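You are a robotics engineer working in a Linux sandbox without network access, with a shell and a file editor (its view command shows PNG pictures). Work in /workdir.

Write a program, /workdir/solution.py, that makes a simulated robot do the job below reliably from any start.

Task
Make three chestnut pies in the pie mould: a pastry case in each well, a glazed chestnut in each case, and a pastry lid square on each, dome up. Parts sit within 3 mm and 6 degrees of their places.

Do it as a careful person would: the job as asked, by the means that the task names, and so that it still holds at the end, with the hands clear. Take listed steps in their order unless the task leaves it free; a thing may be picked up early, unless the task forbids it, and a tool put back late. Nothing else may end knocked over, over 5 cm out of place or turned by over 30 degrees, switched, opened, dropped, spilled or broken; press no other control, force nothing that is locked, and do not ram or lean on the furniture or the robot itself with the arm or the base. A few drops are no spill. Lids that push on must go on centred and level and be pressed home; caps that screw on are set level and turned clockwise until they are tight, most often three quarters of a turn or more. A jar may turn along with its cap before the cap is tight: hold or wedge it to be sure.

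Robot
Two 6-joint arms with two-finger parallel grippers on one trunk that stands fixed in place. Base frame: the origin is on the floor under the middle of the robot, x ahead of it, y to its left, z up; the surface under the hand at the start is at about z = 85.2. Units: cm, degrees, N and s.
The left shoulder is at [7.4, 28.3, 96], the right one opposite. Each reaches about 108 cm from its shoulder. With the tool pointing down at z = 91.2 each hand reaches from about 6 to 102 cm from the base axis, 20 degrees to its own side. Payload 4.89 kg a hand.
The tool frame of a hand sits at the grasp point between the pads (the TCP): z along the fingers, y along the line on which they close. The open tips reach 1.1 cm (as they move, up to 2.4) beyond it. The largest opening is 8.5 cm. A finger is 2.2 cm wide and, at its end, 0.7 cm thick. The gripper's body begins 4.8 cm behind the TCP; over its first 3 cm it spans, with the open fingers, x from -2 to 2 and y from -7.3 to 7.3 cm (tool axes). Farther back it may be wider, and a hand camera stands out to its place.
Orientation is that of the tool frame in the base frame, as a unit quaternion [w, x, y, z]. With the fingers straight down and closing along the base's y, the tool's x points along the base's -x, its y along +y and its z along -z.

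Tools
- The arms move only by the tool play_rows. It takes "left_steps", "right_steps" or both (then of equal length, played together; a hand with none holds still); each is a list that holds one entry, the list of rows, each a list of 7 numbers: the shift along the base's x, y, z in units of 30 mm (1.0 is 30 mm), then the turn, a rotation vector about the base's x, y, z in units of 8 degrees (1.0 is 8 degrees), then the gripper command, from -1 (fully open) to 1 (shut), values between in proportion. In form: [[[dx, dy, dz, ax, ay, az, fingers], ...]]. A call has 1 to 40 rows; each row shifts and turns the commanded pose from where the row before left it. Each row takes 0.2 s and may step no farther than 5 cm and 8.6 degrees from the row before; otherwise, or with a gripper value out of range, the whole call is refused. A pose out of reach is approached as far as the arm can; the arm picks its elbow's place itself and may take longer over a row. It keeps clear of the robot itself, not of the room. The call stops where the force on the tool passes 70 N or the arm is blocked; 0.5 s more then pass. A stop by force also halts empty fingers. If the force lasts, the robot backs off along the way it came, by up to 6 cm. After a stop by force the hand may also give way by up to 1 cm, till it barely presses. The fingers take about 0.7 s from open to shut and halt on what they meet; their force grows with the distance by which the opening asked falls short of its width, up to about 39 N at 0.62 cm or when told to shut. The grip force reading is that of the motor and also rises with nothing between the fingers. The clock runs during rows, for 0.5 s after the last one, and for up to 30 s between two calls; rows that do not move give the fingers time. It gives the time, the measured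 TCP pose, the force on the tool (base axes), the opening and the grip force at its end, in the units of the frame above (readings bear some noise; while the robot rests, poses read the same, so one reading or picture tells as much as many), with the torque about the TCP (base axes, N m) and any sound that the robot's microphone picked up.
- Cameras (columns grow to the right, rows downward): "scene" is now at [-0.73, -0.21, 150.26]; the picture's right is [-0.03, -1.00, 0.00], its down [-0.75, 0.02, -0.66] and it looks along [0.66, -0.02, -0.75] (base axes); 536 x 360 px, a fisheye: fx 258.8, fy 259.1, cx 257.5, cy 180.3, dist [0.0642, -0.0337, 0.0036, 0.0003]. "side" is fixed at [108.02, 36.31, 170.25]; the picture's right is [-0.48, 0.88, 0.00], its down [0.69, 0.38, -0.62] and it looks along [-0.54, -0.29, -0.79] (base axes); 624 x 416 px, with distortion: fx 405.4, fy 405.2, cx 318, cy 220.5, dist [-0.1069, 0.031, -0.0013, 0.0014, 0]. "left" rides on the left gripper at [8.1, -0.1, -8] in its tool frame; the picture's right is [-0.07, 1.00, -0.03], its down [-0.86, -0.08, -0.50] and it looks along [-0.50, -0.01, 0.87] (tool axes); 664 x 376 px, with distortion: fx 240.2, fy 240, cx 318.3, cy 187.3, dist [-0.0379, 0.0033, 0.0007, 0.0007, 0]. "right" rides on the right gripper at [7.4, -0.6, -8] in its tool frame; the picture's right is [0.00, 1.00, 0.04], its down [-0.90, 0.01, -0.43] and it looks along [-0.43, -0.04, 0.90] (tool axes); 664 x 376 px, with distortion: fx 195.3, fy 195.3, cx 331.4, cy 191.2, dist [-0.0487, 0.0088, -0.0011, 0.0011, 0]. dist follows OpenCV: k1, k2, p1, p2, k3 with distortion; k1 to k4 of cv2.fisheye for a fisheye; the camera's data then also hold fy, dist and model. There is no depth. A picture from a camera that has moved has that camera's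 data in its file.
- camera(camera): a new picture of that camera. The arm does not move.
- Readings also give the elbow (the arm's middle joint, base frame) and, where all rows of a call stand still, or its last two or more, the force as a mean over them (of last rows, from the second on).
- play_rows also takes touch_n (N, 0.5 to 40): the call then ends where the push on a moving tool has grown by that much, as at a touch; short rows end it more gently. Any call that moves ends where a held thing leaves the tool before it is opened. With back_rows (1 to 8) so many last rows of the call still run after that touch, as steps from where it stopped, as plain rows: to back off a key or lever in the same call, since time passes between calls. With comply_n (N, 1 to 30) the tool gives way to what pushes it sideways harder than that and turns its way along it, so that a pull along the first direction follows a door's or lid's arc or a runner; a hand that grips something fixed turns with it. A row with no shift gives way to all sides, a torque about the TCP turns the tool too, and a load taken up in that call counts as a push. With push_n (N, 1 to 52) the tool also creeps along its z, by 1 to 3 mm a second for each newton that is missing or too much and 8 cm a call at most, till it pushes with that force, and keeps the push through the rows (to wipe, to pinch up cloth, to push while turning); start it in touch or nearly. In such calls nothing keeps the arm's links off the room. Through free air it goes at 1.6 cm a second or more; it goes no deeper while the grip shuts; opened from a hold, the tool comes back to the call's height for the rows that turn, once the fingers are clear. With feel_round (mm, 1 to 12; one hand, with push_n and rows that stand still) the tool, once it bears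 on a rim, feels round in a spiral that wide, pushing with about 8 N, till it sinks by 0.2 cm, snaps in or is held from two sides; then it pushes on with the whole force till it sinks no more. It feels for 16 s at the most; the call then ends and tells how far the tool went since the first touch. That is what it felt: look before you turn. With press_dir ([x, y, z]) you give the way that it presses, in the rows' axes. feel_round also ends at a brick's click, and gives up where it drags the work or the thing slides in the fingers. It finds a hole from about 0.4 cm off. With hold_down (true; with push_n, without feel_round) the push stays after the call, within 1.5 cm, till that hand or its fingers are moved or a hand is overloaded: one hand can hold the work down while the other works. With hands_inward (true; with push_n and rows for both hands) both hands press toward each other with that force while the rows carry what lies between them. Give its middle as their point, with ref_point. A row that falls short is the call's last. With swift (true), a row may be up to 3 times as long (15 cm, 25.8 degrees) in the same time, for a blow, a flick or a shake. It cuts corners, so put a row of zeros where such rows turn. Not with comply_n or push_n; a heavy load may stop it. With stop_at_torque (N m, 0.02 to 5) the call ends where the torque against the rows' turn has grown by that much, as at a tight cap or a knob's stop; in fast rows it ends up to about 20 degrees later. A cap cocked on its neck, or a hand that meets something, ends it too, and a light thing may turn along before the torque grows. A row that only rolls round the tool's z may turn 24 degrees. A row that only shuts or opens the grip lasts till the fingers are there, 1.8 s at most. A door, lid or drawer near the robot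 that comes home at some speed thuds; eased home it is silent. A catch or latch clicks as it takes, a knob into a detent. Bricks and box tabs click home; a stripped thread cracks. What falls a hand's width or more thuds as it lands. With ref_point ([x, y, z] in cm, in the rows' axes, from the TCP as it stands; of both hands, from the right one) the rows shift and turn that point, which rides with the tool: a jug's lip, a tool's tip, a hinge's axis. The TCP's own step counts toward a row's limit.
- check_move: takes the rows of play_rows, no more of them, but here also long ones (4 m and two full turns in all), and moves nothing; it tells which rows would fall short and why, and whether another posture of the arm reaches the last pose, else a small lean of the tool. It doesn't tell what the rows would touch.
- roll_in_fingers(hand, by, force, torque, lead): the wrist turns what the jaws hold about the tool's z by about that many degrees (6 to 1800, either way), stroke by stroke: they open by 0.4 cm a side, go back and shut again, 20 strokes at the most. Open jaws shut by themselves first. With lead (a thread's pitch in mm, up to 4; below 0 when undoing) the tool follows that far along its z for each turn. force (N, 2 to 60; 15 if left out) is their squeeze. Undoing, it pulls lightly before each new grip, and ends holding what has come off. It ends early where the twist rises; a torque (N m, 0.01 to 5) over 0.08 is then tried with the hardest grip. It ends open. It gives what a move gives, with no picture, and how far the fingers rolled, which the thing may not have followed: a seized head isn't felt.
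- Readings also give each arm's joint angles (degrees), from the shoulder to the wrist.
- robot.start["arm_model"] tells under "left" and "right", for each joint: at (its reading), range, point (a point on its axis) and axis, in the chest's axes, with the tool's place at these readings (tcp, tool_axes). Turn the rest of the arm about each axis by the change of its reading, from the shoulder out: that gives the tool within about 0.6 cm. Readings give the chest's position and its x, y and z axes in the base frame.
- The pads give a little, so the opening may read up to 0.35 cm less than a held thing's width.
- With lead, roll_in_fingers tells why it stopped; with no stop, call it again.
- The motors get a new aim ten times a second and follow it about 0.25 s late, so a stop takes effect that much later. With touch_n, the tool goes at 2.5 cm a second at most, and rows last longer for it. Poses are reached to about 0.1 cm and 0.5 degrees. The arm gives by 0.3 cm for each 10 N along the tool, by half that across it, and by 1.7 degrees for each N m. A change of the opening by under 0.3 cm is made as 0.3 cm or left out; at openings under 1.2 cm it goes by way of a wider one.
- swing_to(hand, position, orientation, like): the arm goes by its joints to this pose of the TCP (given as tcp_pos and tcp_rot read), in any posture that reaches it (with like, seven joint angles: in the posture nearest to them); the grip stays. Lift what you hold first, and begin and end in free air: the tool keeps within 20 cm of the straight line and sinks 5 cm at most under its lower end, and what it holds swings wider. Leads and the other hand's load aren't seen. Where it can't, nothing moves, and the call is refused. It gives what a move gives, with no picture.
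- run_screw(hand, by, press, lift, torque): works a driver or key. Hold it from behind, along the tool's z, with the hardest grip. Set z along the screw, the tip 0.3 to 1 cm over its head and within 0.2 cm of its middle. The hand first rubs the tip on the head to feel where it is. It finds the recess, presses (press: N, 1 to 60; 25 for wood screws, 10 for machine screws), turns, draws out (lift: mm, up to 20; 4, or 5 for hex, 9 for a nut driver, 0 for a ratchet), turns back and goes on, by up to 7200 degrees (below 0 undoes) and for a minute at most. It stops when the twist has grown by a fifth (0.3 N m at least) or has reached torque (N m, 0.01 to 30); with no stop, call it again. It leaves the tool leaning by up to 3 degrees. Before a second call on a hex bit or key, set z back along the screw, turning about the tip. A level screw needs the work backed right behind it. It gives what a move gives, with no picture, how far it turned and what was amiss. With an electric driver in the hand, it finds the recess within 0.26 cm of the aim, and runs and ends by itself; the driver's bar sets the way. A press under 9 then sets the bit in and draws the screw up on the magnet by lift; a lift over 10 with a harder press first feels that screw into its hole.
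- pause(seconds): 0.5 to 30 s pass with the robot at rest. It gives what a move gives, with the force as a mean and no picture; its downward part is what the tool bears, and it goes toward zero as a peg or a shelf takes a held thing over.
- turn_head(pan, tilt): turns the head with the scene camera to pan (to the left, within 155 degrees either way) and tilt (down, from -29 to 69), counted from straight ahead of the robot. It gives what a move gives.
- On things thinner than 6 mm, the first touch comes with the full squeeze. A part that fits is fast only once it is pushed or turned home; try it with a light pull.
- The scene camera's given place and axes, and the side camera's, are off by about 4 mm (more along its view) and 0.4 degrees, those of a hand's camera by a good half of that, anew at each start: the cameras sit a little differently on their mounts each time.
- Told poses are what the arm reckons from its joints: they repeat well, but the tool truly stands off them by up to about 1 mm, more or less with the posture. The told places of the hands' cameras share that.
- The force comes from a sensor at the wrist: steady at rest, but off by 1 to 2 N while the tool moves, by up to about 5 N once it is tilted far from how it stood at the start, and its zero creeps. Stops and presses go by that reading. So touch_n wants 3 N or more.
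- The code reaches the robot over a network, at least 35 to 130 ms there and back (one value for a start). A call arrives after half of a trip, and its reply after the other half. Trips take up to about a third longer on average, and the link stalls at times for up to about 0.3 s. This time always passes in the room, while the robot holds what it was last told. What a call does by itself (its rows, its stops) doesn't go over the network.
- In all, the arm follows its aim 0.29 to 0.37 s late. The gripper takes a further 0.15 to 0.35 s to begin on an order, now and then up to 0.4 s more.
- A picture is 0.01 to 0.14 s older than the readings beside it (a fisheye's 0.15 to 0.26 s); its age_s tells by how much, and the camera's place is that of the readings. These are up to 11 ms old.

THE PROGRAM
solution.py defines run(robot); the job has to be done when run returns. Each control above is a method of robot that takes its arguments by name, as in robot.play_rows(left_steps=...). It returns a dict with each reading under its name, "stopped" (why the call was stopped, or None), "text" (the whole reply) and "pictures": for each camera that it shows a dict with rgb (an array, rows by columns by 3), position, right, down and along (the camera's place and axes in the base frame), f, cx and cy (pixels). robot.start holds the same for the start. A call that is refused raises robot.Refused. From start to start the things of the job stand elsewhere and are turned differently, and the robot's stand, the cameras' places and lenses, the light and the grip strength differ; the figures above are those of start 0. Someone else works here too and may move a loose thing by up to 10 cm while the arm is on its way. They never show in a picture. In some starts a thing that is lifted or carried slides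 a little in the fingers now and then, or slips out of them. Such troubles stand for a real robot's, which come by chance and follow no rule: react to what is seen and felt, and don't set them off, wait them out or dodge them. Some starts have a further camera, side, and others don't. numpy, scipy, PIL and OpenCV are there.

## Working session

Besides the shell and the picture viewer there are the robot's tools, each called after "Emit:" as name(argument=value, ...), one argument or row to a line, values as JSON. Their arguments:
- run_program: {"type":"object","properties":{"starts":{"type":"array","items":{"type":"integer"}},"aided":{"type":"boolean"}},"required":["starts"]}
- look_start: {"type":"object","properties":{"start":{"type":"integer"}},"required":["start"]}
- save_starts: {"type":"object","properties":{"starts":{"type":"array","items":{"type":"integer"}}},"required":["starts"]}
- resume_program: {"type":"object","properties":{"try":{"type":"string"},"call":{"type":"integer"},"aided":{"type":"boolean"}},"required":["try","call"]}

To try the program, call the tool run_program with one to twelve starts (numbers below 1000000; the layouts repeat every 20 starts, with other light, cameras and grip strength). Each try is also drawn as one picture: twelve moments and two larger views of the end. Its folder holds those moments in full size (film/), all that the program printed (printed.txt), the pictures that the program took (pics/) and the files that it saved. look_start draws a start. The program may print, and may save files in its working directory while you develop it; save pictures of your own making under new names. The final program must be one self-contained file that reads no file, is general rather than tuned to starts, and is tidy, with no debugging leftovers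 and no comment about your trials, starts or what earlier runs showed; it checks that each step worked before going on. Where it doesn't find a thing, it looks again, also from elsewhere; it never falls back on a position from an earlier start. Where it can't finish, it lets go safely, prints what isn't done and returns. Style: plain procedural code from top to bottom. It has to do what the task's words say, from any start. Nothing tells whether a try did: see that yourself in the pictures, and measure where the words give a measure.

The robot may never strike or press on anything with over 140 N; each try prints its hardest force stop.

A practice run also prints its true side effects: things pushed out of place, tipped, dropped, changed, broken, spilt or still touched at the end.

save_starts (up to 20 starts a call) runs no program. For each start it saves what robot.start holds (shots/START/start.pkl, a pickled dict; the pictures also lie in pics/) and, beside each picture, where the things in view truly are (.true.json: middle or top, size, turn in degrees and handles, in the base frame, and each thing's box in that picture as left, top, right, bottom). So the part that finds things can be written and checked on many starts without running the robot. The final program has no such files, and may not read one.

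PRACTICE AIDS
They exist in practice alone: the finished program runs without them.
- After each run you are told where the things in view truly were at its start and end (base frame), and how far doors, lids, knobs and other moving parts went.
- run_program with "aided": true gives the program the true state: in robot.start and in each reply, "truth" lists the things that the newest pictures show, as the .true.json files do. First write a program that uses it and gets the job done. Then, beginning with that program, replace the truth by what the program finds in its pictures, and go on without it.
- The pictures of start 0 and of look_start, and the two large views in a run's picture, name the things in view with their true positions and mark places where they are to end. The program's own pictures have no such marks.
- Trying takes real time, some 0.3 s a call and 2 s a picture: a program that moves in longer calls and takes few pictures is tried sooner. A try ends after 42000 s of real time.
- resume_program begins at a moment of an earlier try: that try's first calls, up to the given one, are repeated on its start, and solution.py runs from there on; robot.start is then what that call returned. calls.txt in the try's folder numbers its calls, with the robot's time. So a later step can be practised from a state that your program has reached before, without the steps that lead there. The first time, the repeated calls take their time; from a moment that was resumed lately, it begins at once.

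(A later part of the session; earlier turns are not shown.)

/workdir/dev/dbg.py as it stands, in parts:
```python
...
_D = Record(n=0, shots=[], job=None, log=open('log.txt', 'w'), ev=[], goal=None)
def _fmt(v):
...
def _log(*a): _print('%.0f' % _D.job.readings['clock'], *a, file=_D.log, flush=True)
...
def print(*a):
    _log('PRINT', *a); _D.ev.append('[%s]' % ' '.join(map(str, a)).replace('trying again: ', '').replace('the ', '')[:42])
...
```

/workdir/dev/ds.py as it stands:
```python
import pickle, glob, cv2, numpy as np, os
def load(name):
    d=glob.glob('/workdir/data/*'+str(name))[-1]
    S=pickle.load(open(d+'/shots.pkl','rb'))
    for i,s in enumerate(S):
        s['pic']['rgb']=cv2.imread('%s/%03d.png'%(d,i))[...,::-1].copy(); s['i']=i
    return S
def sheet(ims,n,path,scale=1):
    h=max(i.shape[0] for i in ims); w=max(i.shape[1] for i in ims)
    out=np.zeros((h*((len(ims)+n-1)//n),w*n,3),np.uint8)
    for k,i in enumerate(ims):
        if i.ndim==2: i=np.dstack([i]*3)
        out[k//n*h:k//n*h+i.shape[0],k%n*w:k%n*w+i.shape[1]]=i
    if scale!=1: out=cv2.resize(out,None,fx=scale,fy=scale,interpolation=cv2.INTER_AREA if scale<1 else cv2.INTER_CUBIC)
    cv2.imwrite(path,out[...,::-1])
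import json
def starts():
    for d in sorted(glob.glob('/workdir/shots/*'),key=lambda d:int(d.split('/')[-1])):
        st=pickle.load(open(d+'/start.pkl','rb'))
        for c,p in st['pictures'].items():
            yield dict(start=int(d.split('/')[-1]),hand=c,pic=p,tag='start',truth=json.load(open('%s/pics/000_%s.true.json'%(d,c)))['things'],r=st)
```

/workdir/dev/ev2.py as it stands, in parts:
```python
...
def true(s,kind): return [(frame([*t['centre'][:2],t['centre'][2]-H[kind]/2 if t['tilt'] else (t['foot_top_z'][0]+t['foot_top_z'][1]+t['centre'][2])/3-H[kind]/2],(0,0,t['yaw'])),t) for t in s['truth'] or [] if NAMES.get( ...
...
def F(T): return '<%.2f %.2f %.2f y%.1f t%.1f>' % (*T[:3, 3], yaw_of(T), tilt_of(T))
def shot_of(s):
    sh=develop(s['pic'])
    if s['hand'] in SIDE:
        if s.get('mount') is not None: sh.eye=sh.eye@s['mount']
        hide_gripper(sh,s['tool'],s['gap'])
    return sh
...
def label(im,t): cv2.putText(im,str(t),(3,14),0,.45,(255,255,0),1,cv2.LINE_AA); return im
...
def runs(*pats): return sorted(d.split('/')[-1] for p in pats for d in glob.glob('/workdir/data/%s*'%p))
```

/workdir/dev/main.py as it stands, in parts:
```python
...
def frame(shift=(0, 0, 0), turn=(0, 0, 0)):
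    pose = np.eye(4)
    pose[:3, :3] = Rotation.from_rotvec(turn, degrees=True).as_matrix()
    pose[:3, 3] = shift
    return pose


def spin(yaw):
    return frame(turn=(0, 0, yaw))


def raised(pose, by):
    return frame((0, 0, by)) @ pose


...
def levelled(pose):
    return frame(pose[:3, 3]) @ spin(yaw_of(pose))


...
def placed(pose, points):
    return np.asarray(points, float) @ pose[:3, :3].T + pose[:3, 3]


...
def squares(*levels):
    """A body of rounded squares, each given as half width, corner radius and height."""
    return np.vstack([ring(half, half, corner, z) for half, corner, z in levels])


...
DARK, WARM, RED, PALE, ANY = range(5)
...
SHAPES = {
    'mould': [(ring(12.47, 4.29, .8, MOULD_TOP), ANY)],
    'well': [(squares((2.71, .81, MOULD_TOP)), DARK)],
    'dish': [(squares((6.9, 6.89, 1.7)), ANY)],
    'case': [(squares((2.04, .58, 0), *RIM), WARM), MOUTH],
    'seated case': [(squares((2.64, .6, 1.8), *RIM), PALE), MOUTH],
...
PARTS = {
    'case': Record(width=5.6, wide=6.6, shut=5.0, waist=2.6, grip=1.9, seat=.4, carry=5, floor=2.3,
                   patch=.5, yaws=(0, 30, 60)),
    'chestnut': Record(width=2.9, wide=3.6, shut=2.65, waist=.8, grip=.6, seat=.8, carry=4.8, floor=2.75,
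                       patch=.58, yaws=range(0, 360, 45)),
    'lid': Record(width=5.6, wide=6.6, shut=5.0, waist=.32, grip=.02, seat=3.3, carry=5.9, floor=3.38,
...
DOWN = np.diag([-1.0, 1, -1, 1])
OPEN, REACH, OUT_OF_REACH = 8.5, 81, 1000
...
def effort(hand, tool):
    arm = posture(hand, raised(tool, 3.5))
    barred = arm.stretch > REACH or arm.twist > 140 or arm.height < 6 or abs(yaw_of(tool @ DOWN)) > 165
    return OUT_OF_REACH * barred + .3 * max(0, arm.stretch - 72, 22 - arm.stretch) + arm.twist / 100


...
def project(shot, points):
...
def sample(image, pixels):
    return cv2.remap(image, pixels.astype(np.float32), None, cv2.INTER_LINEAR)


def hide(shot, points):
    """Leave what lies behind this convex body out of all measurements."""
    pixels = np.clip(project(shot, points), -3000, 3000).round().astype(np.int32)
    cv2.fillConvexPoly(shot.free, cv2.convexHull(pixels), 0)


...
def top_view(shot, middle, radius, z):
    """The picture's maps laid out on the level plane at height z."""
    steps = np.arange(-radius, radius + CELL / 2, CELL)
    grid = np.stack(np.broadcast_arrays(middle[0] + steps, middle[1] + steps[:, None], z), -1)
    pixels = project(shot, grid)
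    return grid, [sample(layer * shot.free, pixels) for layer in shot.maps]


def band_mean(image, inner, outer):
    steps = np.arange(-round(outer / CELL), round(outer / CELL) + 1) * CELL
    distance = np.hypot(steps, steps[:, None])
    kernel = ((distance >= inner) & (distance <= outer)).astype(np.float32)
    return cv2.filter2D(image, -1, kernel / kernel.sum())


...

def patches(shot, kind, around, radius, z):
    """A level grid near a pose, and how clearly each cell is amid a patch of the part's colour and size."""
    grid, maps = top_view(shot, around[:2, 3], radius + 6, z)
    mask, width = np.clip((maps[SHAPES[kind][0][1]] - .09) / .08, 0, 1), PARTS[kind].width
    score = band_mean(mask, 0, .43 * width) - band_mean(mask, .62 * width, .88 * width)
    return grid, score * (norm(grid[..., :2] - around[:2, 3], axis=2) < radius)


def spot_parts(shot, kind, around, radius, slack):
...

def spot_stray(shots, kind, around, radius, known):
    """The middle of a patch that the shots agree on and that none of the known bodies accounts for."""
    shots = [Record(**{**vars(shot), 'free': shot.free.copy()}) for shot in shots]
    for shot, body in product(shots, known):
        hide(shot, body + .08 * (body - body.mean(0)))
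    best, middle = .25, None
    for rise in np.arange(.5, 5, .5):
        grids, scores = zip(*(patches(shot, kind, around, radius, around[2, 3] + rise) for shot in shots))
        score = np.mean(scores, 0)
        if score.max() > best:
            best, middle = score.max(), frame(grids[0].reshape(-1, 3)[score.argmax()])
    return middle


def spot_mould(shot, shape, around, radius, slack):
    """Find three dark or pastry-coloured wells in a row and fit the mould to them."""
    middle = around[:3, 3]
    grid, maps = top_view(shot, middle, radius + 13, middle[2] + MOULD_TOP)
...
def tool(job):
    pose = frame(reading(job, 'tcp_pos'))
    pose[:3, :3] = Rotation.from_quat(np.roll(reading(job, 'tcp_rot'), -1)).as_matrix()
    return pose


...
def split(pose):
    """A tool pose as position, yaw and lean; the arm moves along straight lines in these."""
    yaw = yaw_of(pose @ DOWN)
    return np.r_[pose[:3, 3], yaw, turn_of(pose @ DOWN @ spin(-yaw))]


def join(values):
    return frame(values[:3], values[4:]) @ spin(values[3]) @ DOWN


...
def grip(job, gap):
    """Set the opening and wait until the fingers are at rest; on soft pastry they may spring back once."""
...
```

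Emit:
resume_program(
  try="027_start310",
  call=361,
  aided=true,
)

```text
start 310: the program ran to its end; ended at 701 s after 64 calls; force stops 0; side effects: none; picture: runs/030_start310/film.png
truly, at the start (base frame, cm): pie mould middle [62.3, -10.8, 86.4], turned 63.0 degrees; pastry case middle [82.2, 24.0, 86.8], turned -62.0 degrees; glazed chestnut middle [48.8, -7.0, 86.9], turned -53.0 degrees; pastry lid middle [44.2, -25.6, 86.8], turned -19.0 degrees; pastry case middle [58.8, 9.3, 86.8], turned -37.0 degrees; glazed chestnut middle [45.4, -2.9, 86.9], turned 108.0 degrees; pastry lid middle [37.4, -21.3, 86.8], turned -30.0 degrees; pastry case middle [33.6, -13.3, 87.4], turned -112.0 degrees; glazed chestnut middle [42.5, -5.4, 86.9], turned -96.0 degrees; pastry lid middle [80.8, 4.8, 86.8], turned -115.0 degrees; green board middle [39.5, -20.6, 85.6], turned 42.0 degrees; shallow chestnut dish middle [46.5, -5.8, 86.2], turned 46.0 degrees; small pan support middle [88.6, -21.2, 88.0], turned 56.0 degrees; large pan support middle [87.1, -44.7, 88.0], turned 29.0 degrees; blue board middle [73.8, 12.7, 85.6], turned 46.0 degrees
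truly, at the end (base frame, cm): pie mould middle [62.3, -10.8, 86.4], turned 63.0 degrees; pastry case middle [58.6, -18.2, 87.2], turned -27.0 degrees; glazed chestnut middle [66.0, -3.6, 87.2], turned -107.0 degrees; pastry lid middle [62.3, -10.9, 89.5], turned -27.0 degrees; pastry case middle [66.0, -3.5, 87.2], turned -27.0 degrees; glazed chestnut middle [62.3, -10.8, 87.2], turned 63.0 degrees; pastry lid middle [66.0, -3.5, 89.5], turned -27.0 degrees; pastry case middle [62.3, -10.9, 87.2], turned -117.0 degrees; glazed chestnut middle [58.6, -18.1, 87.2], turned -106.0 degrees; pastry lid middle [58.6, -18.2, 89.5], turned 153.0 degrees
truly, parts that move: scale power button slides from 0 (shut) to 2 (open) mm: -0 at the start, -0 to -0 on the way, -0 at the end
li SURV (t64 true t64 d0.0) SET_ (c4 l-20 r45) slip li SURV (none true t0 d14.2) /
OK 0.12 0.11 0.06 | 0.06/y11 0.05 0.12/y10 | 0.11 0.10 0.04 | 15 pics
```

```bash
cd /workdir; grep -h "stray\|pic .* bring\|STOP" runs/029_start312/log.txt runs/030_start310/log.txt | cut -c1-190; cd dev; python - <<'E'
from ev2 import *
ims=[]
for n in ('029_start312','030_start310'):
    S=load(n)
    for i,s in enumerate(S):
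        if 'survey' in s: ims.append(label(cv2.resize(S[i-2]['pic']['rgb'],None,fx=.6,fy=.6),n+':%d'%i))
sheet(ims,3,'/workdir/v/a.png')
E
```

```text
326   pic 0 bring
326    stray <53.50 40.00 85.18 y0.0 t0.0>
341    stray <53.08 40.08 85.68 y0.0 t0.0>
377   pic 4 bring
377    stray None
418   pic 9 bring
418    stray <25.15 -3.25 85.18 y0.0 t0.0>
433    stray <28.73 -4.67 88.68 y0.0 t0.0>
472   pic 16 bring
472    stray <62.42 -7.02 88.68 y0.0 t0.0>
486    stray None
582   pic 0 bring
582    stray <68.75 -9.00 85.73 y0.0 t0.0>
597    stray <68.08 -9.67 87.73 y0.0 t0.0>
626    STOP stopped in row 6 (left hand): the held thing left the tool; the comman [0.2, -0.3, 1.5] <58.58 9.38 88.74 y-14.8 t20.0> 5.05 2.5
637   pic 4 bring
637    stray <57.08 23.13 89.73 y0.0 t0.0>
652    stray <54.66 26.21 86.23 y0.0 t0.0>
```

View /workdir/v/a.png

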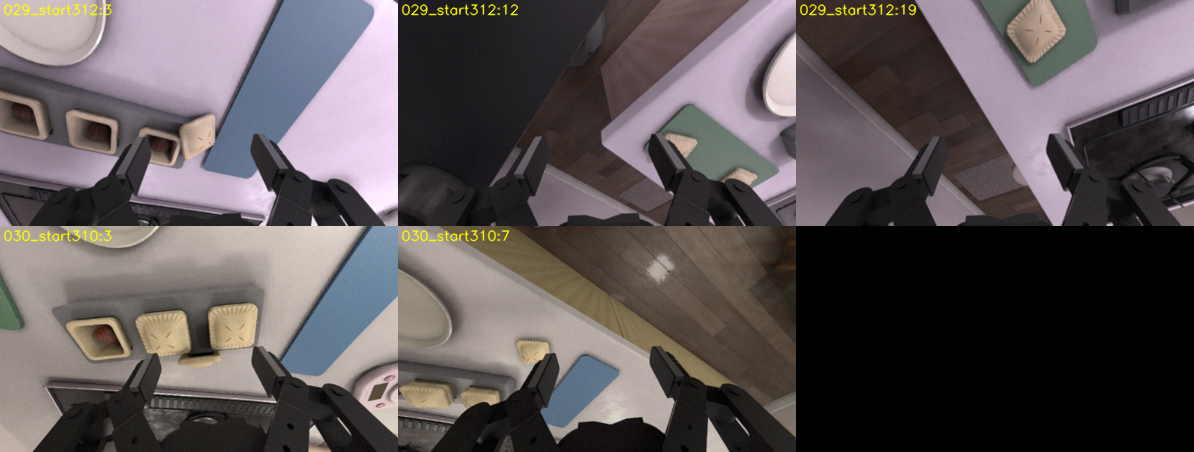

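```bash
cd /workdir/dev; cat > ed.py <<'E'
class Ed:
    def __init__(s,p='/workdir/dev/main.py'): s.p=p; s.t=open(p).read()
    def rep(s,a,b):
        assert s.t.count(a)==1,(s.t.count(a),a); s.t=s.t.replace(a,b)
    def fn(s,name,text):
        import re
        a=s.t.index('\ndef %s('%name)+1; m=re.search(r'\n\n\n',s.t[a:]); b=a+m.start()+1 if m else len(s.t)
        s.t=s.t[:a]+text.strip('\n')+'\n'+s.t[b:] if text else s.t[:a]+s.t[b+2:]
    def save(s): open(s.p,'w').write(s.t)
E
python - <<'E'
from ed import *
e=Ed()
e.fn('patches','''
def patches(shot, kind, around, radius, z):
    """A level grid near a pose, and how clearly each cell is amid a patch of the part's colour and size."""
    grid, maps = top_view(shot, around[:2, 3], radius + 6, z)
    mask, width = np.clip((maps[SHAPES[kind][0][1]] - .09) / .08, 0, 1), PARTS[kind].width
    score = band_mean(mask, 0, .43 * width) - band_mean(mask, .62 * width, .88 * width)
    return grid, score * (norm(grid[..., :2] - around[:2, 3], axis=2) < radius)
''')
e.fn('spot_stray','''
def spot_stray(shots, kind, around, radius, known):
    """The middle of a patch that the shots agree on and that none of the known bodies accounts for."""
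    views = []
    for shot in shots:
        view = Record(**{**vars(shot), 'free': shot.free * (kind == 'chestnut' or shot.maps[DARK] < .6)})
        for body in known:
            hide(view, body + .08 * (body - body.mean(0)))
        views.append(view)
    best, middle = .25, None
    for rise in np.arange(.5, 5, .5):
        grids, scores = zip(*(patches(view, kind, around, radius, around[2, 3] + rise) for view in views))
        score = np.mean(scores, 0) - .02 * abs(rise - 2)
        if score.max() > best:
            best, middle = score.max(), frame(grids[0].reshape(-1, 3)[score.argmax()])
    return middle
''')
e.save()
open('faults.py','w').write('''

# ---- fault injection
_F = Record(rng=np.random.default_rng(int(os.getcwd().split('start')[-1]) + int(os.path.basename(os.getcwd())[:3])), left=None, kind=None, row=None)
_move3, _place3 = move, place
def place(job, kind, way):
    _F.left = dict(FAULTS) if _F.left is None else _F.left
    _F.kind = kind if _F.left.get(kind, 0) and _F.rng.random() < .6 else None
    return _place3(job, kind, way)
def move(job, goal, pace=4, feel=False):
    if pace == 3 and _F.kind:
        kind, _F.kind, r = _F.kind, None, _F.rng; _F.left[kind] -= 1
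        a, b = split(job.aim), split(goal); d = max(1, norm((a - b)[:2])); gap = job.gap
        if r.random() < FAULTS.get('tilted', .4) and d > 14:
            at = raised(join(b + (a - b) * r.uniform(10, d - 3) / d), 3) @ frame(turn=(0, r.uniform(45, 70), 0))
            at = min((frame(at[:3, 3]) @ spin(y) @ frame(-at[:3, 3]) @ at for y in range(0, 360, 30)), key=lambda p: effort(job.hand, p))
            _move3(job, raised(job.aim, 3)); _move3(job, at); grip(job, 8); _move3(job, levelled(at @ DOWN) @ DOWN); _D.ev.append('DROP')
        else:
            u = max(0, 1 - r.uniform(0, 9) / d); v = max(0, u - 9 / d); _move3(job, join(a + (b - a) * v))
            step = (b - a)[:3] * (u - v) / 4; rows = [[*map(float, step / 3), 0, 0, 0, 1 - 2 * (gap + 1.2 * (k > 0)) / OPEN] for k in range(4)]
            job.readings.update(job.robot.play_rows(**{job.hand + '_steps': [rows]})); job.aim = tool(job); grip(job, gap + 1.2); _D.ev.append('drop')
        job.left_at = job.aim; job.gap = gap; _log('FAULT', _fmt(job.aim))
    return _move3(job, goal, pace, feel)
''')
open('mkf.sh','w').write('cd /workdir; (cat dev/main.py dev/dbg.py dev/faults.py; echo "FAULTS = dict($1)") > solution.py; python -c "import ast;ast.parse(open(\'solution.py\').read())"\n')
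E
python - <<'E'
from ev2 import *
for n,I in (('029_start312',(0,9,16)),('030_start310',(0,4)),('028_start306',(0,))):
    S=load(n)
    for i in I:
        s=S[i]; sh=shot_of(s); kind,around,known=S[i+3]['survey']; around[2,3]=s['mould'][2,3]
        r=spot_stray([sh],kind,around,10,known); print(n,i,None if r is None else F(r), sample(sh.maps[DARK],project(sh,[[around[:3,3]+(0,0,1.5)]])))
# darkness of pastry in all runs
A=[]
for n in runs('027','026','024'):
    for s in load(n):
        if s['tag']=='bring':
            sh=shot_of(s)
            for T,_ in true(s,'lid'):
                px=project(sh,placed(T,[squares((2,.8,1))]))
                if sample(sh.free,px).min()>.9: A.append(np.percentile(sample(sh.maps[DARK],px),80))
print(np.percentile(A,(0,50,90,99,100)))
E
sh mkf.sh "case=3,chestnut=3,lid=3"
```

```text
029_start312 0 <53.75 40.25 85.18 y0.0 t0.0> [[0.08]]
029_start312 9 None [[1.14]]
029_start312 16 None [[0.02]]
030_start310 0 <69.00 -9.25 85.73 y0.0 t0.0> [[-0.02]]
030_start310 4 None [[0.43]]
028_start306 0 <43.50 34.00 87.16 y0.0 t0.0> [[0.3]]
[-0.02  0.36  0.49  1.24  1.82]
```

```bash
cd /workdir/dev; sed -i "s/shot.maps\[DARK\] < .6)/shot.maps[DARK] < .8)/" main.py; sh mkf.sh "case=3,chestnut=3,lid=3"
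```

```text
(no output)
```

Emit:
run_program(
  starts=[400,405,414,418],
  aided=true,
)

```text
start 400: the program ran to its end; ended at 1482 s after 741 calls; force stops 0; side effects: none; picture: runs/031_start400/film.png
truly, at the start (base frame, cm): pie mould middle [61.5, -2.7, 86.3], turned 35.0 degrees; pastry case middle [79.7, 35.4, 86.7], turned -47.0 degrees; glazed chestnut middle [52.4, 9.7, 86.8], turned 168.0 degrees; pastry lid middle [77.1, 16.1, 86.7], turned 85.0 degrees; pastry case middle [61.2, 16.4, 86.7], turned 159.0 degrees; glazed chestnut middle [51.1, 16.3, 86.8], turned 10.0 degrees; pastry lid middle [39.0, -8.6, 86.7], turned 106.0 degrees; pastry case middle [35.5, -0.9, 87.3], turned 52.0 degrees; glazed chestnut middle [46.2, 13.3, 86.8], turned -117.0 degrees; pastry lid middle [41.4, -18.1, 86.7], turned 159.0 degrees; shallow chestnut dish middle [49.4, 12.3, 86.0], turned 28.0 degrees; green board middle [40.1, -8.9, 85.5], turned 21.0 degrees; blue board middle [71.1, 22.1, 85.5], turned 50.0 degrees
truly, at the end (base frame, cm): pie mould middle [61.5, -2.7, 86.3], turned 35.0 degrees; pastry case middle [61.4, -2.7, 87.1], turned -145.0 degrees; glazed chestnut middle [54.7, -7.3, 87.1], turned 50.0 degrees; pastry lid middle [54.8, -7.2, 89.4], turned 35.0 degrees; pastry case middle [68.4, 2.0, 87.1], turned -145.0 degrees; glazed chestnut middle [61.5, -2.6, 87.1], turned -2.0 degrees; pastry lid middle [68.3, 1.9, 89.4], turned 125.0 degrees; pastry case middle [54.7, -7.2, 87.1], turned 35.0 degrees; glazed chestnut middle [68.3, 2.1, 87.1], turned -134.0 degrees; pastry lid middle [61.4, -2.7, 89.4], turned 125.0 degrees
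truly, parts that move: scale power button slides from 0 (shut) to 2 (open) mm: -0 at the start, -0 to -0 on the way, -0 at the end; scale tare button slides from 0 (shut) to 2 (open) mm: -0 at the start, -0 to -0 on the way, -0 at the end
M ca C F drop PUT_ !place ca SURV (none true t0 d10.1) drop PUT_ !place ca SURV (t153 true t0 d18.3) SET_ (c12 l60 r-80) touch ca SURV (none true t0 d13.0) DROP PUT_ !place ca SURV (none true t0 d19.9) ca SURV (t76 true t76 d0.2) SET_ (c2 l60 r0) touch ca SURV (t75 true t76 d0.1) SET_ (c2 l60 r0) touch ca ca SURV (t155 true t0 d31.0) SET_ (c11 l60 r-80) touch slip ca ca SURV (none true t15 d14.5) ca / ch N N N N N N N N ch D ch drop PUT_ !place ch SURV (t13 true t0 d0.2) D ch SURV (t12 true t0 d0.1) drop PUT_ !place ch SURV (t10 true t0 d0.2) N ch SURV (t148 true t146 d0.1) SET_ (c11 l60 r-75) ch ch SURV (t8 true t0 d0.2) N N touch touch N touch N N N / li A li li SURV (t153 true t153 d0.1) SET_ (c10 l60 r-75) li /
OK 0.16 0.11 0.17 | 0.16/y11 0.11/y-37 0.09/y15 | 0.07 0.10 0.16 | 136 pics

start 405: the program ran to its end; ended at 1476 s after 790 calls; force stops 0; side effects: none; picture: runs/031_start405/film.png
truly, at the start (base frame, cm): pie mould middle [59.0, -3.2, 85.5], turned 78.0 degrees; pastry case middle [44.4, 9.7, 85.8], turned 55.0 degrees; glazed chestnut middle [41.3, -2.8, 85.9], turned 132.0 degrees; pastry lid middle [42.4, -20.6, 85.9], turned -40.0 degrees; pastry case middle [47.3, 21.6, 86.4], turned 54.0 degrees; glazed chestnut middle [39.2, 1.9, 85.9], turned 68.0 degrees; pastry lid middle [50.8, -22.5, 85.9], turned -39.0 degrees; pastry case middle [58.6, -23.5, 86.4], turned 168.0 degrees; glazed chestnut middle [37.3, -5.0, 85.9], turned 47.0 degrees; pastry lid middle [56.2,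 21.0, 85.9], turned -107.0 degrees; scale power button middle [67.5, 37.9, 86.1], slid to -0.0 (shut 0.0, open 0.2); kitchen scale middle [61.4, 40.4, 85.5], turned 118.0 degrees; blue board middle [46.3, 21.6, 84.7], turned 87.0 degrees; green board middle [50.8, -22.5, 84.7], turned 80.0 degrees; scale tare button middle [62.3, 46.0, 86.1], slid to -0.0 (shut 0.0, open 0.2); small pan support middle [83.2, 4.6, 87.0], turned 71.0 degrees
truly, at the end (base frame, cm): pie mould middle [59.0, -3.2, 85.5], turned 78.0 degrees; pastry case middle [57.4, -11.2, 86.2], turned 79.0 degrees; glazed chestnut middle [60.5, 4.8, 86.2], turned 90.0 degrees; pastry lid middle [59.0, -3.4, 88.6], turned -12.0 degrees; pastry case middle [59.1, -3.4, 86.2], turned 78.0 degrees; glazed chestnut middle [57.4, -11.1, 86.2], turned 80.0 degrees; pastry lid middle [60.8, 4.7, 88.6], turned -12.0 degrees; pastry case middle [60.7, 4.7, 86.2], turned 168.0 degrees; glazed chestnut middle [59.0, -3.4, 86.2], turned 80.0 degrees; pastry lid middle [57.4, -11.3, 88.6], turned -101.0 degrees; egg wash bowl middle [60.6, 69.8, 86.7], turned 59.0 degrees; scale tare button middle [62.3, 46.0, 86.1], slid to -0.0 (shut 0.0, open 0.2); kitchen scale middle [61.4, 40.4, 85.5], turned 118.0 degrees; scale power button middle [67.5, 37.9, 86.1], slid to -0.0 (shut 0.0, open 0.2)
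truly, parts that move: scale power button slides from 0 (shut) to 2 (open) mm: -0 at the start, -0 to -0 on the way, -0 at the end; scale tare button slides from 0 (shut) to 2 (open) mm: -0 at the start, -0 to -0 on the way, -0 at the end
M ca C F drop PUT_ !place ca SURV (t76 true t76 d0.1) SET_ (c1 l60 r0) ca SURV (none true t0 d7.7) ca ca SURV (none true t0 d14.1) / ch D ch drop PUT_ !place ch SURV (t147 true t146 d0.0) SET_ (c11 l60 r-85) ch SURV (t10 true t0 d0.0) N N N ch SURV (t11 true t0 d0.1) N N N N ch SURV (t170 true t0 d0.4) SET_ (c12 l60 r-95) touch touch touch touch touch touch ch SURV (t160 true t154 d0.0) SET_ (c11 l60 r-85) ch SURV (t145 true t154 d0.1) SET_ (c10 l60 r-65) ch SURV (t170 true t0 d0.5) SET_ (c11 l60 r-90) touch touch touch touch touch ch SURV (t146 true t146 d0.0) SET_ (c10 l60 r-70) touch ch SURV (t11 true t0 d0.1) N N / li slip PUT_ !place li drop PUT_ !place li SURV (t26 true t26 d0.0) SET_ (c-0 l25 r0) li SURV (none true t0 d14.0) li SURV (t0 true t0 d0.1) SET_ (c-0 l0 r0) li DROP PUT_ !place li SURV (t15 true t15 d0.1) SET_ (c2 l-5 r0) li drop PUT_ !place li SURV (t28 true t29 d0.1) SET_ (c-0 l25 r0) touch li li /
OK 0.15 0.23 0.08 | 0.17/y12 0.21 0.15 | 0.19 0.20 0.09 | 139 pics

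start 414: the program ran to its end; ended at 1996 s after 1046 calls; force stops 0; side effects: none; picture: runs/031_start414/film.png
truly, at the start (base frame, cm): pie mould middle [71.7, 0.6, 85.2], turned 93.0 degrees; pastry case middle [74.3, -20.0, 86.1], turned -41.0 degrees; glazed chestnut middle [60.0, 4.7, 85.6], turned -105.0 degrees; pastry lid middle [58.7, -25.6, 85.6], turned -105.0 degrees; pastry case middle [56.2, 22.9, 86.1], turned -35.0 degrees; glazed chestnut middle [56.4, 6.7, 85.6], turned -40.0 degrees; pastry lid middle [66.4, -24.8, 85.6], turned 16.0 degrees; pastry case middle [63.0, 28.8, 86.1], turned 159.0 degrees; glazed chestnut middle [57.6, 1.4, 85.6], turned 8.0 degrees; pastry lid middle [46.5, 23.6, 85.6], turned -87.0 degrees; green board middle [67.3, -22.7, 84.4], turned 100.0 degrees; shallow chestnut dish middle [57.1, 4.5, 84.9], turned 110.0 degrees; blue board middle [56.3, 27.0, 84.4], turned 99.0 degrees; kitchen scale middle [68.7, 45.2, 85.2], turned 104.0 degrees; scale power button middle [74.0, 41.3, 85.8], slid to -0.0 (shut 0.0, open 0.2)
truly, at the end (base frame, cm): pie mould middle [71.7, 0.6, 85.2], turned 93.0 degrees; pastry case middle [72.1, -7.6, 85.9], turned 3.0 degrees; glazed chestnut middle [71.6, 0.7, 85.9], turned -85.0 degrees; pastry lid middle [71.3, 8.8, 88.3], turned 93.0 degrees; pastry case middle [71.3, 8.7, 85.9], turned 93.0 degrees; glazed chestnut middle [71.3, 8.6, 85.9], turned -82.0 degrees; pastry lid middle [71.7, 0.7, 88.3], turned 4.0 degrees; pastry case middle [71.7, 0.7, 85.9], turned -177.0 degrees; glazed chestnut middle [72.1, -7.7, 85.9], turned -79.0 degrees; pastry lid middle [72.2, -7.6, 88.3], turned -87.0 degrees; kitchen scale middle [68.7, 45.2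, 85.2], turned 104.0 degrees
truly, parts that move: scale power button slides from 0 (shut) to 2 (open) mm: -0 at the start, -0 to -0 on the way, -0 at the end; scale tare button slides from 0 (shut) to 2 (open) mm: -0 at the start, -0 to -0 on the way, -0 at the end
M ca C F DROP PUT_ !place ca SURV (t0 true t0 d0.1) SET_ (c-1 l0 r0) ca slip PUT_ !place ca ca !check ca !check ca SURV (none true t0 d27.8) ca SURV (t153 true t0 d16.7) SET_ (c20 l60 r-95) touch ca ca drop PUT_ !place ca SURV (t76 true t76 d0.2) SET_ (c9 l-20 r75) touch touch touch touch touch touch touch ca / ch drop PUT_ !place ch SURV (t9 true t0 d0.1) touch [fingers met something on way to a chestnut] PUT_ ch SURV (t10 true t0 d0.1) drop PUT_ !place ch SURV (t13 true t0 d0.1) touch [fingers met something on way to a chestnut] PUT_ ch SURV (t145 true t149 d0.0) SET_ (c34 l60 r-90) touch [fingers met something on way to a chestnut] PUT_ ch SURV (t145 true t148 d0.1) SET_ (c37 l-20 r140) touch [fingers met something on way to a chestnut] PUT_ ch SURV (t144 true t148 d0.0) SET_ (c42 l60 r-100) touch [fingers met something on way to a chestnut] PUT_ ch SURV (t11 true t0 d0.1) D touch [fingers met something on way to a chestnut] PUT_ ch SURV (t144 true t148 d0.0) SET_ (c44 l60 r-115) touch [fingers met something on way to a chestnut] PUT_ ch SURV (t145 true t148 d0.0) SET_ (c48 l-20 r140) touch touch touch ch C F SURV (t171 true t0 d0.5) SET_ (c11 l60 r-90) ch SURV (t148 true t146 d
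OK 0.12 0.11 0.08 | 0.20/y5 0.15 0.14/y8 | 0.06 0.10 0.04 | 196 pics

start 418: the program ran to its end; ended at 2880 s after 1481 calls; force stops 0; side effects: none; picture: runs/031_start418/film.png
truly, at the start (base frame, cm): pie mould middle [59.6, 30.1, 85.2], turned -101.0 degrees; pastry case middle [54.8, 53.7, 86.1], turned -26.0 degrees; glazed chestnut middle [43.9, 18.8, 85.6], turned 149.0 degrees; pastry lid middle [42.3, 4.0, 85.6], turned 25.0 degrees; pastry case middle [46.1, 40.7, 85.5], turned -2.0 degrees; glazed chestnut middle [43.1, 25.6, 85.6], turned -136.0 degrees; pastry lid middle [35.1, 59.1, 85.6], turned -132.0 degrees; pastry case middle [50.4, 3.9, 86.1], turned 102.0 degrees; glazed chestnut middle [39.9, 20.3, 85.6], turned -121.0 degrees; pastry lid middle [60.8, 2.4, 85.6], turned 166.0 degrees; green board middle [50.4, 3.9, 84.4], turned 79.0 degrees; blue board middle [44.1, 55.5, 84.4], turned 86.0 degrees; shallow chestnut dish middle [41.8, 22.1, 84.9], turned 69.0 degrees; kitchen scale middle [58.1, 72.3, 85.2], turned 140.0 degrees; scale tare button middle [56.7, 77.8, 85.8], slid to -0.0 (shut 0.0, open 0.2); scale power button middle [64.7, 72.3, 85.8], slid to -0.0 (shut 0.0, open 0.2)
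truly, at the end (base frame, cm): pie mould middle [59.6, 30.1, 85.2], turned -101.0 degrees; pastry case middle [59.6, 30.1, 85.9], turned -101.0 degrees; glazed chestnut middle [61.4, 38.2, 85.9], turned 79.0 degrees; pastry lid middle [59.6, 30.1, 88.3], turned 79.0 degrees; pastry case middle [58.0, 22.2, 85.9], turned -11.0 degrees; glazed chestnut middle [58.0, 22.2, 85.9], turned 87.0 degrees; pastry lid middle [35.4, 59.0, 85.6], turned -133.0 degrees; pastry case middle [61.3, 38.2, 85.9], turned -11.0 degrees; glazed chestnut middle [59.7, 30.0, 85.9], turned 91.0 degrees; pastry lid middle [61.2, 38.1, 88.3], turned 168.0 degrees; blue board middle [44.3, 55.2, 84.4], turned 85.0 degrees; kitchen scale middle [58.1, 72.3, 85.2], turned 140.0 degrees; scale tare button middle [56.7, 77.8, 85.8], slid to -0.0 (shut 0.0, open 0.2); scale power button middle [64.7, 72.3, 85.8], slid to -0.0 (shut 0.0, open 0.2)
truly, parts that move: scale tare button slides from 0 (shut) to 2 (open) mm: -0 at the start, -0 to -0 on the way, -0 at the end; scale power button slides from 0 (shut) to 2 (open) mm: -0 at the start, -0 to -0 on the way, -0 at the end
M ca C F ca drop PUT_ !place ca ca drop PUT_ !place ca SURV (t22 true t22 d0.1) SET_ (c0 l0 r0) ca / ch DROP PUT_ !place ch SURV (t11 true t0 d0.1) D touch !pick ch SURV (t51 true t53 d0.0) SET_ (c2 l40 r0) touch [fingers met something on way to a chestnut] PUT_ ch SURV (t51 true t53 d0.0) SET_ (c5 l45 r0) touch ch SURV (t9 true t0 d0.1) D ch SURV (t169 true t0 d0.4) SET_ (c11 l60 r-90) touch touch touch touch touch touch touch touch ch SURV (t9 true t0 d0.1) drop PUT_ !place ch SURV (t159 true t154 d0.0) SET_ (c11 l60 r-80) ch SURV (t10 true t0 d0.1) N N N ch SURV (t10 true t0 d0.0) DROP PUT_ !place ch SURV (t10 true t0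 d0.0) D ch SURV (t11 true t0 d0.1) N ch SURV (t170 true t0 d0.4) SET_ (c12 l-20 r105) touch touch touch touch touch touch touch touch touch ch SURV (t70 true t66 d0.0) SET_ (c1 l55 r0) ch SURV (t171 true t0 d0.4) SET_ (c12 l-20 r110) touch touch touch touch touch touch touch touch touch ch SURV (t77 true t72 d0.0) SET_ (c2 l60 r0) ch SURV (t10 true t0 d0.1) N / li drop PUT_ !place li li li li li li SURV (none true t0 d13.7) [fingers met something on way to a lid] PUT_ li SURV (none true t0 d13.6) [fingers met something on way to a lid] PUT_ li SURV (none true t0 d1
BAD 0.12 0.05 0.15 | 0.21 0.15/y12 0.15/y8 | 0.04 0.00 -- | 359 pics
```

```bash
cd /workdir; grep -n "met something on the way to a lid" runs/031_start418/log.txt | head -3; n=$(grep -n "met something on the way to a lid" runs/031_start418/log.txt | head -1 | cut -d: -f1); sed -n "$((n-16)),$((n+22))p" runs/031_start418/log.txt | grep -v "pic .* survey" | cut -c1-200; grep -c "met something on the way to a lid" runs/031_start418/log.txt
```

```text
599:1460 PRINT trying again: the fingers met something on the way to a lid
614:1490 PRINT trying again: the fingers met something on the way to a lid
629:1525 PRINT trying again: the fingers met something on the way to a lid
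1423    stray None
1426   pic 133 overviews
1426    spot_parts lid -> [<35.36 59.07 84.57 y46.1 t0.0> o0.98 i0.64 s1.00]
1426 BRING  lid [(35 59 0.78)]
1430   pic 134 bring
1430    spot_parts lid -> [<35.38 58.99 84.74 y46.8 t0.7> o0.95 i0.99 s1.00]
1430    stray <26.11 69.07 85.57 y0.0 t0.0>
1430 SURVEY  lid <26.11 69.07 85.57 y0.0 t0.0> [B, B, B, B, B, B, B, B, B]
1447    stray None
1447    survey [26.11 69.07 85.57] (none true t0 d13.7)
1447 PICK  lid way(left c0 <35.38 58.99 84.74 y46.8 t0.0> q0 lean0 w2) 
1455   pic 138 pick
1458    grip 6.60 6.63 0.1 [-0.1, 0.5, -0.4] <34.59 59.83 90.85 y25.5 t4.2> err [-0.79  0.84  0.18]
1460 PRINT trying again: the fingers met something on the way to a lid
1460 PUT_BACK  lid
1460 BRING  lid [(35 59 1.00)]
1463   pic 139 bring
1463    spot_parts lid -> [<35.38 59.01 84.72 y46.8 t0.4> o0.97 i0.98 s1.00]
1463    stray <25.63 68.49 85.57 y0.0 t0.0>
1463 SURVEY  lid <25.63 68.49 85.57 y0.0 t0.0> [B, B, B, B, B, B, B, B, B]
1480    stray None
1480    survey [25.63 68.49 85.57] (none true t0 d13.6)
1480 PICK  lid way(left c1 <35.38 59.01 84.72 y46.8 t0.0> q90 lean0 w2) 
1485   pic 143 pick
1488    grip 6.60 6.63 0.0 [-0.1, -0.2, -0.2] <34.45 59.98 90.86 y112.7 t4.7> err [-0.93  0.97  0.19]
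1490 PRINT trying again: the fingers met something on the way to a lid
1490 PUT_BACK  lid
1490 BRING  lid [(35 59 1.00)]
1495   pic 144 bring
1495    spot_parts lid -> [<35.37 58.98 84.77 y46.8 t0.7> o0.95 i0.98 s1.00]
1495    stray <25.63 69.01 86.07 y0.0 t0.0>
1495 SURVEY  lid <25.63 69.01 86.07 y0.0 t0.0> [B, B, B, B, B, B, B, B, B]
42
```

View /workdir/runs/031_start418/film.png

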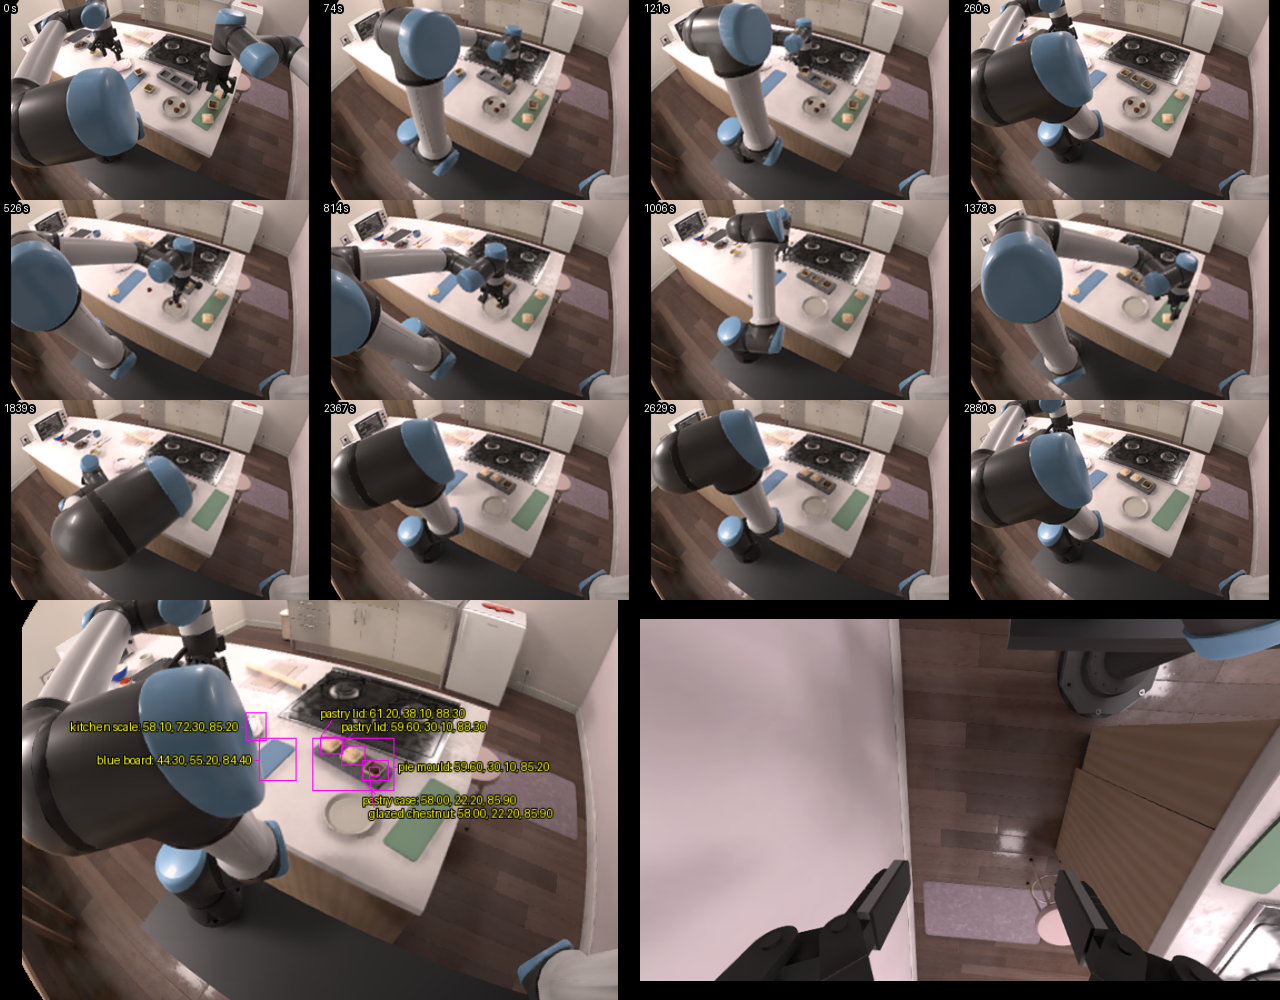

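```bash
cd /workdir; awk '$1>1180 && $1<1426' runs/031_start418/log.txt | grep -v "pic .* survey\|track\|spot_parts" | cut -c1-150; python - <<'E'
import pickle
st=pickle.load(open('/workdir/shots/0/start.pkl','rb'))
m=st['arm_model']['left']
print(m if not isinstance(m,dict) else {k:v for k,v in m.items()})
E
```

```text
1186    stray <55.59 54.45 86.07 y0.0 t0.0>
1186    survey [55.59 54.19 86.  ] (t77 true t72 d0.0)
1186 SET_UPRIGHT  chestnut <56.43 54.76 85.76 y-172.3 t76.6> [B, B, B, B, B]
1186    plan_lift lift(c2 <55.33 54.12 87.60 y35.4 t16.9> q210 lean60 tilt0 bite0.7)
1196    grip 3.60 3.56 0.1 [0.3, -0.1, -0.7] <54.03 53.56 92.58 y35.4 t17.1> err [0.04 0.02 0.01]
1204    grip 2.65 2.97 5.9 [-0.1, 0.0, -0.1] <55.36 54.14 87.58 y35.4 t16.7> err [ 0.03  0.02 -0.02]
1220    grip 3.60 3.56 0.0 [0.0, -1.2, -0.4] <56.07 54.53 87.02 y34.0 t60.0> err [0.05 0.01 0.01]
1222 BRING  chestnut [(53 28 1.00), (56 55 1.00), (56 55 1.00)]
1227   pic 107 bring
1227 SURVEY  chestnut <54.54 53.56 84.64 y171.5 t0.0> [B, B, B, B, B]
1243    stray <54.51 53.78 85.57 y0.0 t0.0>
1243    survey [54.49 53.57 85.69] (t10 true t0 d0.1)
1243 PICK  chestnut way(left c1 <54.54 53.56 84.64 y171.5 t0.0> q270 lean0 w1) 
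1249   pic 111 pick
1249    spot_dish  -> None
1252    grip 3.60 3.63 0.0 [-0.6, -0.1, -0.7] <54.59 53.55 90.70 y81.4 t0.2> err [ 0.05 -0.01  0.03]
1259    grip 2.65 2.97 7.5 [-0.3, 0.3, 0.2] <54.55 53.59 87.71 y82.9 t0.2> err [0.02 0.04 0.01]
1259    pick  -> True
1259 PLACE  chestnut way(left c1 <54.54 53.56 84.64 y171.5 t0.0> q270 lean0 w1)
1265   pic 112 place
1265    in_hand <-0.06 0.03 0.04 y-0.1 t0.0>  o0.96 i0.96 s0.63 2.97 7.7
1273    grip 3.10 3.14 0.0 [-0.3, -0.1, -0.4] <59.68 30.08 89.22 y-11.7 t0.1> err [-0.05  0.06  0.  ]
1276    grip 2.70 2.64 0.0 [-0.3, -0.2, 0.0] <59.68 30.08 89.22 y-11.7 t0.1> err [-0.05  0.06  0.  ]
1278    grip 2.70 2.64 0.1 [-0.1, -0.2, 0.1] <59.68 30.08 89.22 y-11.7 t0.1> err [-0.05  0.06  0.  ]
1278    place  -> True
1281   pic 113 inspect
1281    inspect ('chestnut', 1) <0.52 0.16 0.80 y-175.5 t0.0> 84.87 y-155.5 t0.0> o0.85 i0.85 s1.00 TRUE [ 0.47  0.2  -0.05 11.35  0.  ]
1281 NUDGE  1 <59.70 29.56 84.87 y83.1 t0.0> 0 0.51
1295   pic 114 inspect
1295    inspect ('chestnut', 1) <0.06 0.07 0.80 y-176.1 t0.0> 84.87 y-155.4 t0.0> o0.84 i0.84 s1.00 TRUE [ 0.08  0.12 -0.05 12.34  0.  ]
1295    check  -> True
1295 REVIEW  chestnut
1297   pic 115 inspect
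1297    inspect ('chestnut', 0) <-0.07 0.13 0.80 y178.6 t0.0> 84.87 y-158.6 t0.0> o0.85 i0.85 s1.00 TRUE [-0.1   0.17 -0.05  0.34  0.  ]
1297    check  -> True
1299   pic 116 inspect
1299    inspect ('chestnut', 1) <0.08 0.05 0.80 y-168.1 t0.0> 84.87 y-146.5 t0.0> o0.89 i0.89 s1.00 TRUE [ 0.08  0.12 -0.05 12.39  0.  ]
1299    check  -> True
1301   pic 117 inspect
1301    inspect ('chestnut', 2) <-0.12 0.01 0.80 y-174.0 t0.0> 84.87 y-153.3 t0.0> o0.86 i0.86 s1.00 TRUE [-0.14 -0.02 -0.05  8.3   0.  ]
1301    check  -> True
1307   pic 118 overviews
1307 BRING  lid [(61 2 0.76), (43 4 0.77)]
1314   pic 119 bring
1314 PICK  lid way(left c0 <60.77 2.39 84.78 y-14.1 t0.0> q0 lean0 w0) 
1317   pic 120 pick
1320    grip 6.60 6.63 0.1 [-0.1, -0.7, -0.1] <60.77 2.41 90.69 y-14.3 t0.3> err [0.   0.02 0.02]
1327    grip 5.00 5.12 2.8 [0.2, -0.7, 1.3] <60.76 2.42 86.91 y-13.9 t0.2> err [0.   0.02 0.03]
1327    pick  -> True
1327 PLACE  lid way(left c0 <60.77 2.39 84.78 y-14.1 t0.0> q0 lean0 w0)
1335    grip 6.20 6.2 0.1 [-0.3, -0.7, -0.6] <61.16 30.01 92.14 y-12.5 t0.1> err [0.14 8.97 0.02]
1335 FAULT <61.16 30.02 92.15 y-12.5 t0.3>
1339    grip 5.00 5.02 0.0 [-0.4, -0.5, -0.7] <61.25 38.18 92.11 y-11.5 t0.2> err [-0.   -0.   -0.02]
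1339 PUT_BACK  lid
1341    grip 5.00 5.02 0.1 [-0.4, -0.3, -0.5] <61.25 38.18 92.11 y-11.5 t0.2> err [-0.   -0.   -0.02]
1341    place  -> False
1341 BRING  lid [(43 4 0.77), (61 30 2.00)]
1343   pic 121 bring
1343    stray None
1343 PICK  lid way(left c0 <61.27 25.30 87.47 y76.3 t0.0> q270 lean0 w0) 
1347   pic 122 pick
1349    grip 6.60 6.6 0.1 [0.0, 0.1, -0.2] <61.25 25.28 92.04 y-13.4 t0.3> err [-0.02 -0.02  0.01]
1356    grip 5.00 5.12 2.6 [0.0, -0.4, 0.6] <61.31 25.29 89.58 y-13.4 t0.4> err [-0.    0.04  0.06]
1356    pick  -> True
1356 PLACE  lid way(left c0 <61.27 25.30 87.47 y76.3 t0.0> q270 lean0 w0)
1360   pic 123 place
1360    in_hand <0.05 0.00 -0.11 y0.1 t0.4>  o0.39 i0.95 s0.65 5.12 2.2
1368    grip 6.60 6.6 0.1 [0.0, -0.1, -0.2] <61.27 38.14 89.65 y-11.6 t0.6> err [-0.   -0.06  0.01]
1369    place  -> True
1372   pic 124 inspect
1372    inspect ('lid', 0) <0.01 -0.02 3.30 y-0.2 t0.0> 87.42 y-101.5 t0.5> o0.99 i0.95 s1.00 TRUE [ 0.04  0.   -0.   -0.7   0.  ]
1372    check  -> True
1372 BRING  lid [(43 4 0.77)]
1376   pic 125 bring
1376    stray None
1376 PICK  lid way(left c0 <42.34 4.06 84.76 y25.5 t0.0> q270 lean0 w1) 
1380   pic 126 pick
1382    grip 6.60 6.6 0.1 [-0.1, -0.5, -0.4] <42.34 4.06 90.65 y-64.7 t0.3> err [ 0.    0.   -0.02]
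1390    grip 5.00 5.12 2.9 [0.0, -0.3, 1.1] <42.38 4.04 86.91 y-64.7 t0.2> err [ 0.05 -0.02  0.03]
1390    pick  -> True
1390 PLACE  lid way(left c0 <42.34 4.06 84.76 y25.5 t0.0> q270 lean0 w1)
1396   pic 127 place
1396    in_hand <0.09 -0.01 -0.17 y0.1 t0.4>  o0.57 i0.95 s0.66 5.08 2.9
1404    grip 6.60 6.57 0.0 [0.1, -0.1, -0.4] <59.61 30.16 89.75 y-11.4 t0.3> err [0.01 0.03 0.06]
1405    place  -> True
1408   pic 128 inspect
1408    inspect ('lid', 1) <-0.03 -0.03 3.30 y90.1 t0.0>  87.44 y-11.2 t0.5> o0.99 i0.95 s1.00 TRUE [ 0.    0.   -0.    0.33  0.  ]
1408    check  -> True
1413   pic 129 overviews
1413 BRING  lid [(61 38 1.00), (60 30 1.00), (58 22 1.00)]
1418   pic 130 bring
1418    stray None
1418 BRING  lid [(61 38 1.00), (60 30 1.00)]
1421   pic 131 bring
1421    stray None
1421 BRING  lid [(61 38 1.00)]
1423   pic 132 bring
1423    stray None
{'at': [-5.8, -7.49, 0.0, 90.9, 83.56, 90.1, -5.87], 'range': [[-170.0, 170.0], [-95.0, 112.0], [0.0, 0.0], [2.0, 164.0], [-66.0, 273.0], [-170.0, 170.0], [-175.0, 175.0]], 'point': [[6.0, 42.0, 0.0], [7.39, 28.27, 0.0], [7.39, 28.27, 0.0], [0.56, 40.74, 42.14], [39.3, 44.68, 46.64], [40.59, 32.04, 46.64], [50.56, 33.07, 36.66]], 'axis': [[0.0, 0.0, -1.0], [-0.101, 0.9949, 0.0], [0.0, 0.0, 0.0], [-0.101, 0.9949, 0.0], [0.101, -0.9949, 0.0], [0.9949, 0.101, 0.0026], [-0.0024, -0.002, 1.0]], 'slides': [False, False, False, False, False, False, False], 'tcp': [50.59, 33.1, 22.46], 'tool_axes': [[-1.0, 0.0013, -0.0024], [0.0013, 1.0, 0.002], [0.0024, 0.002, -1.0]]}
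```

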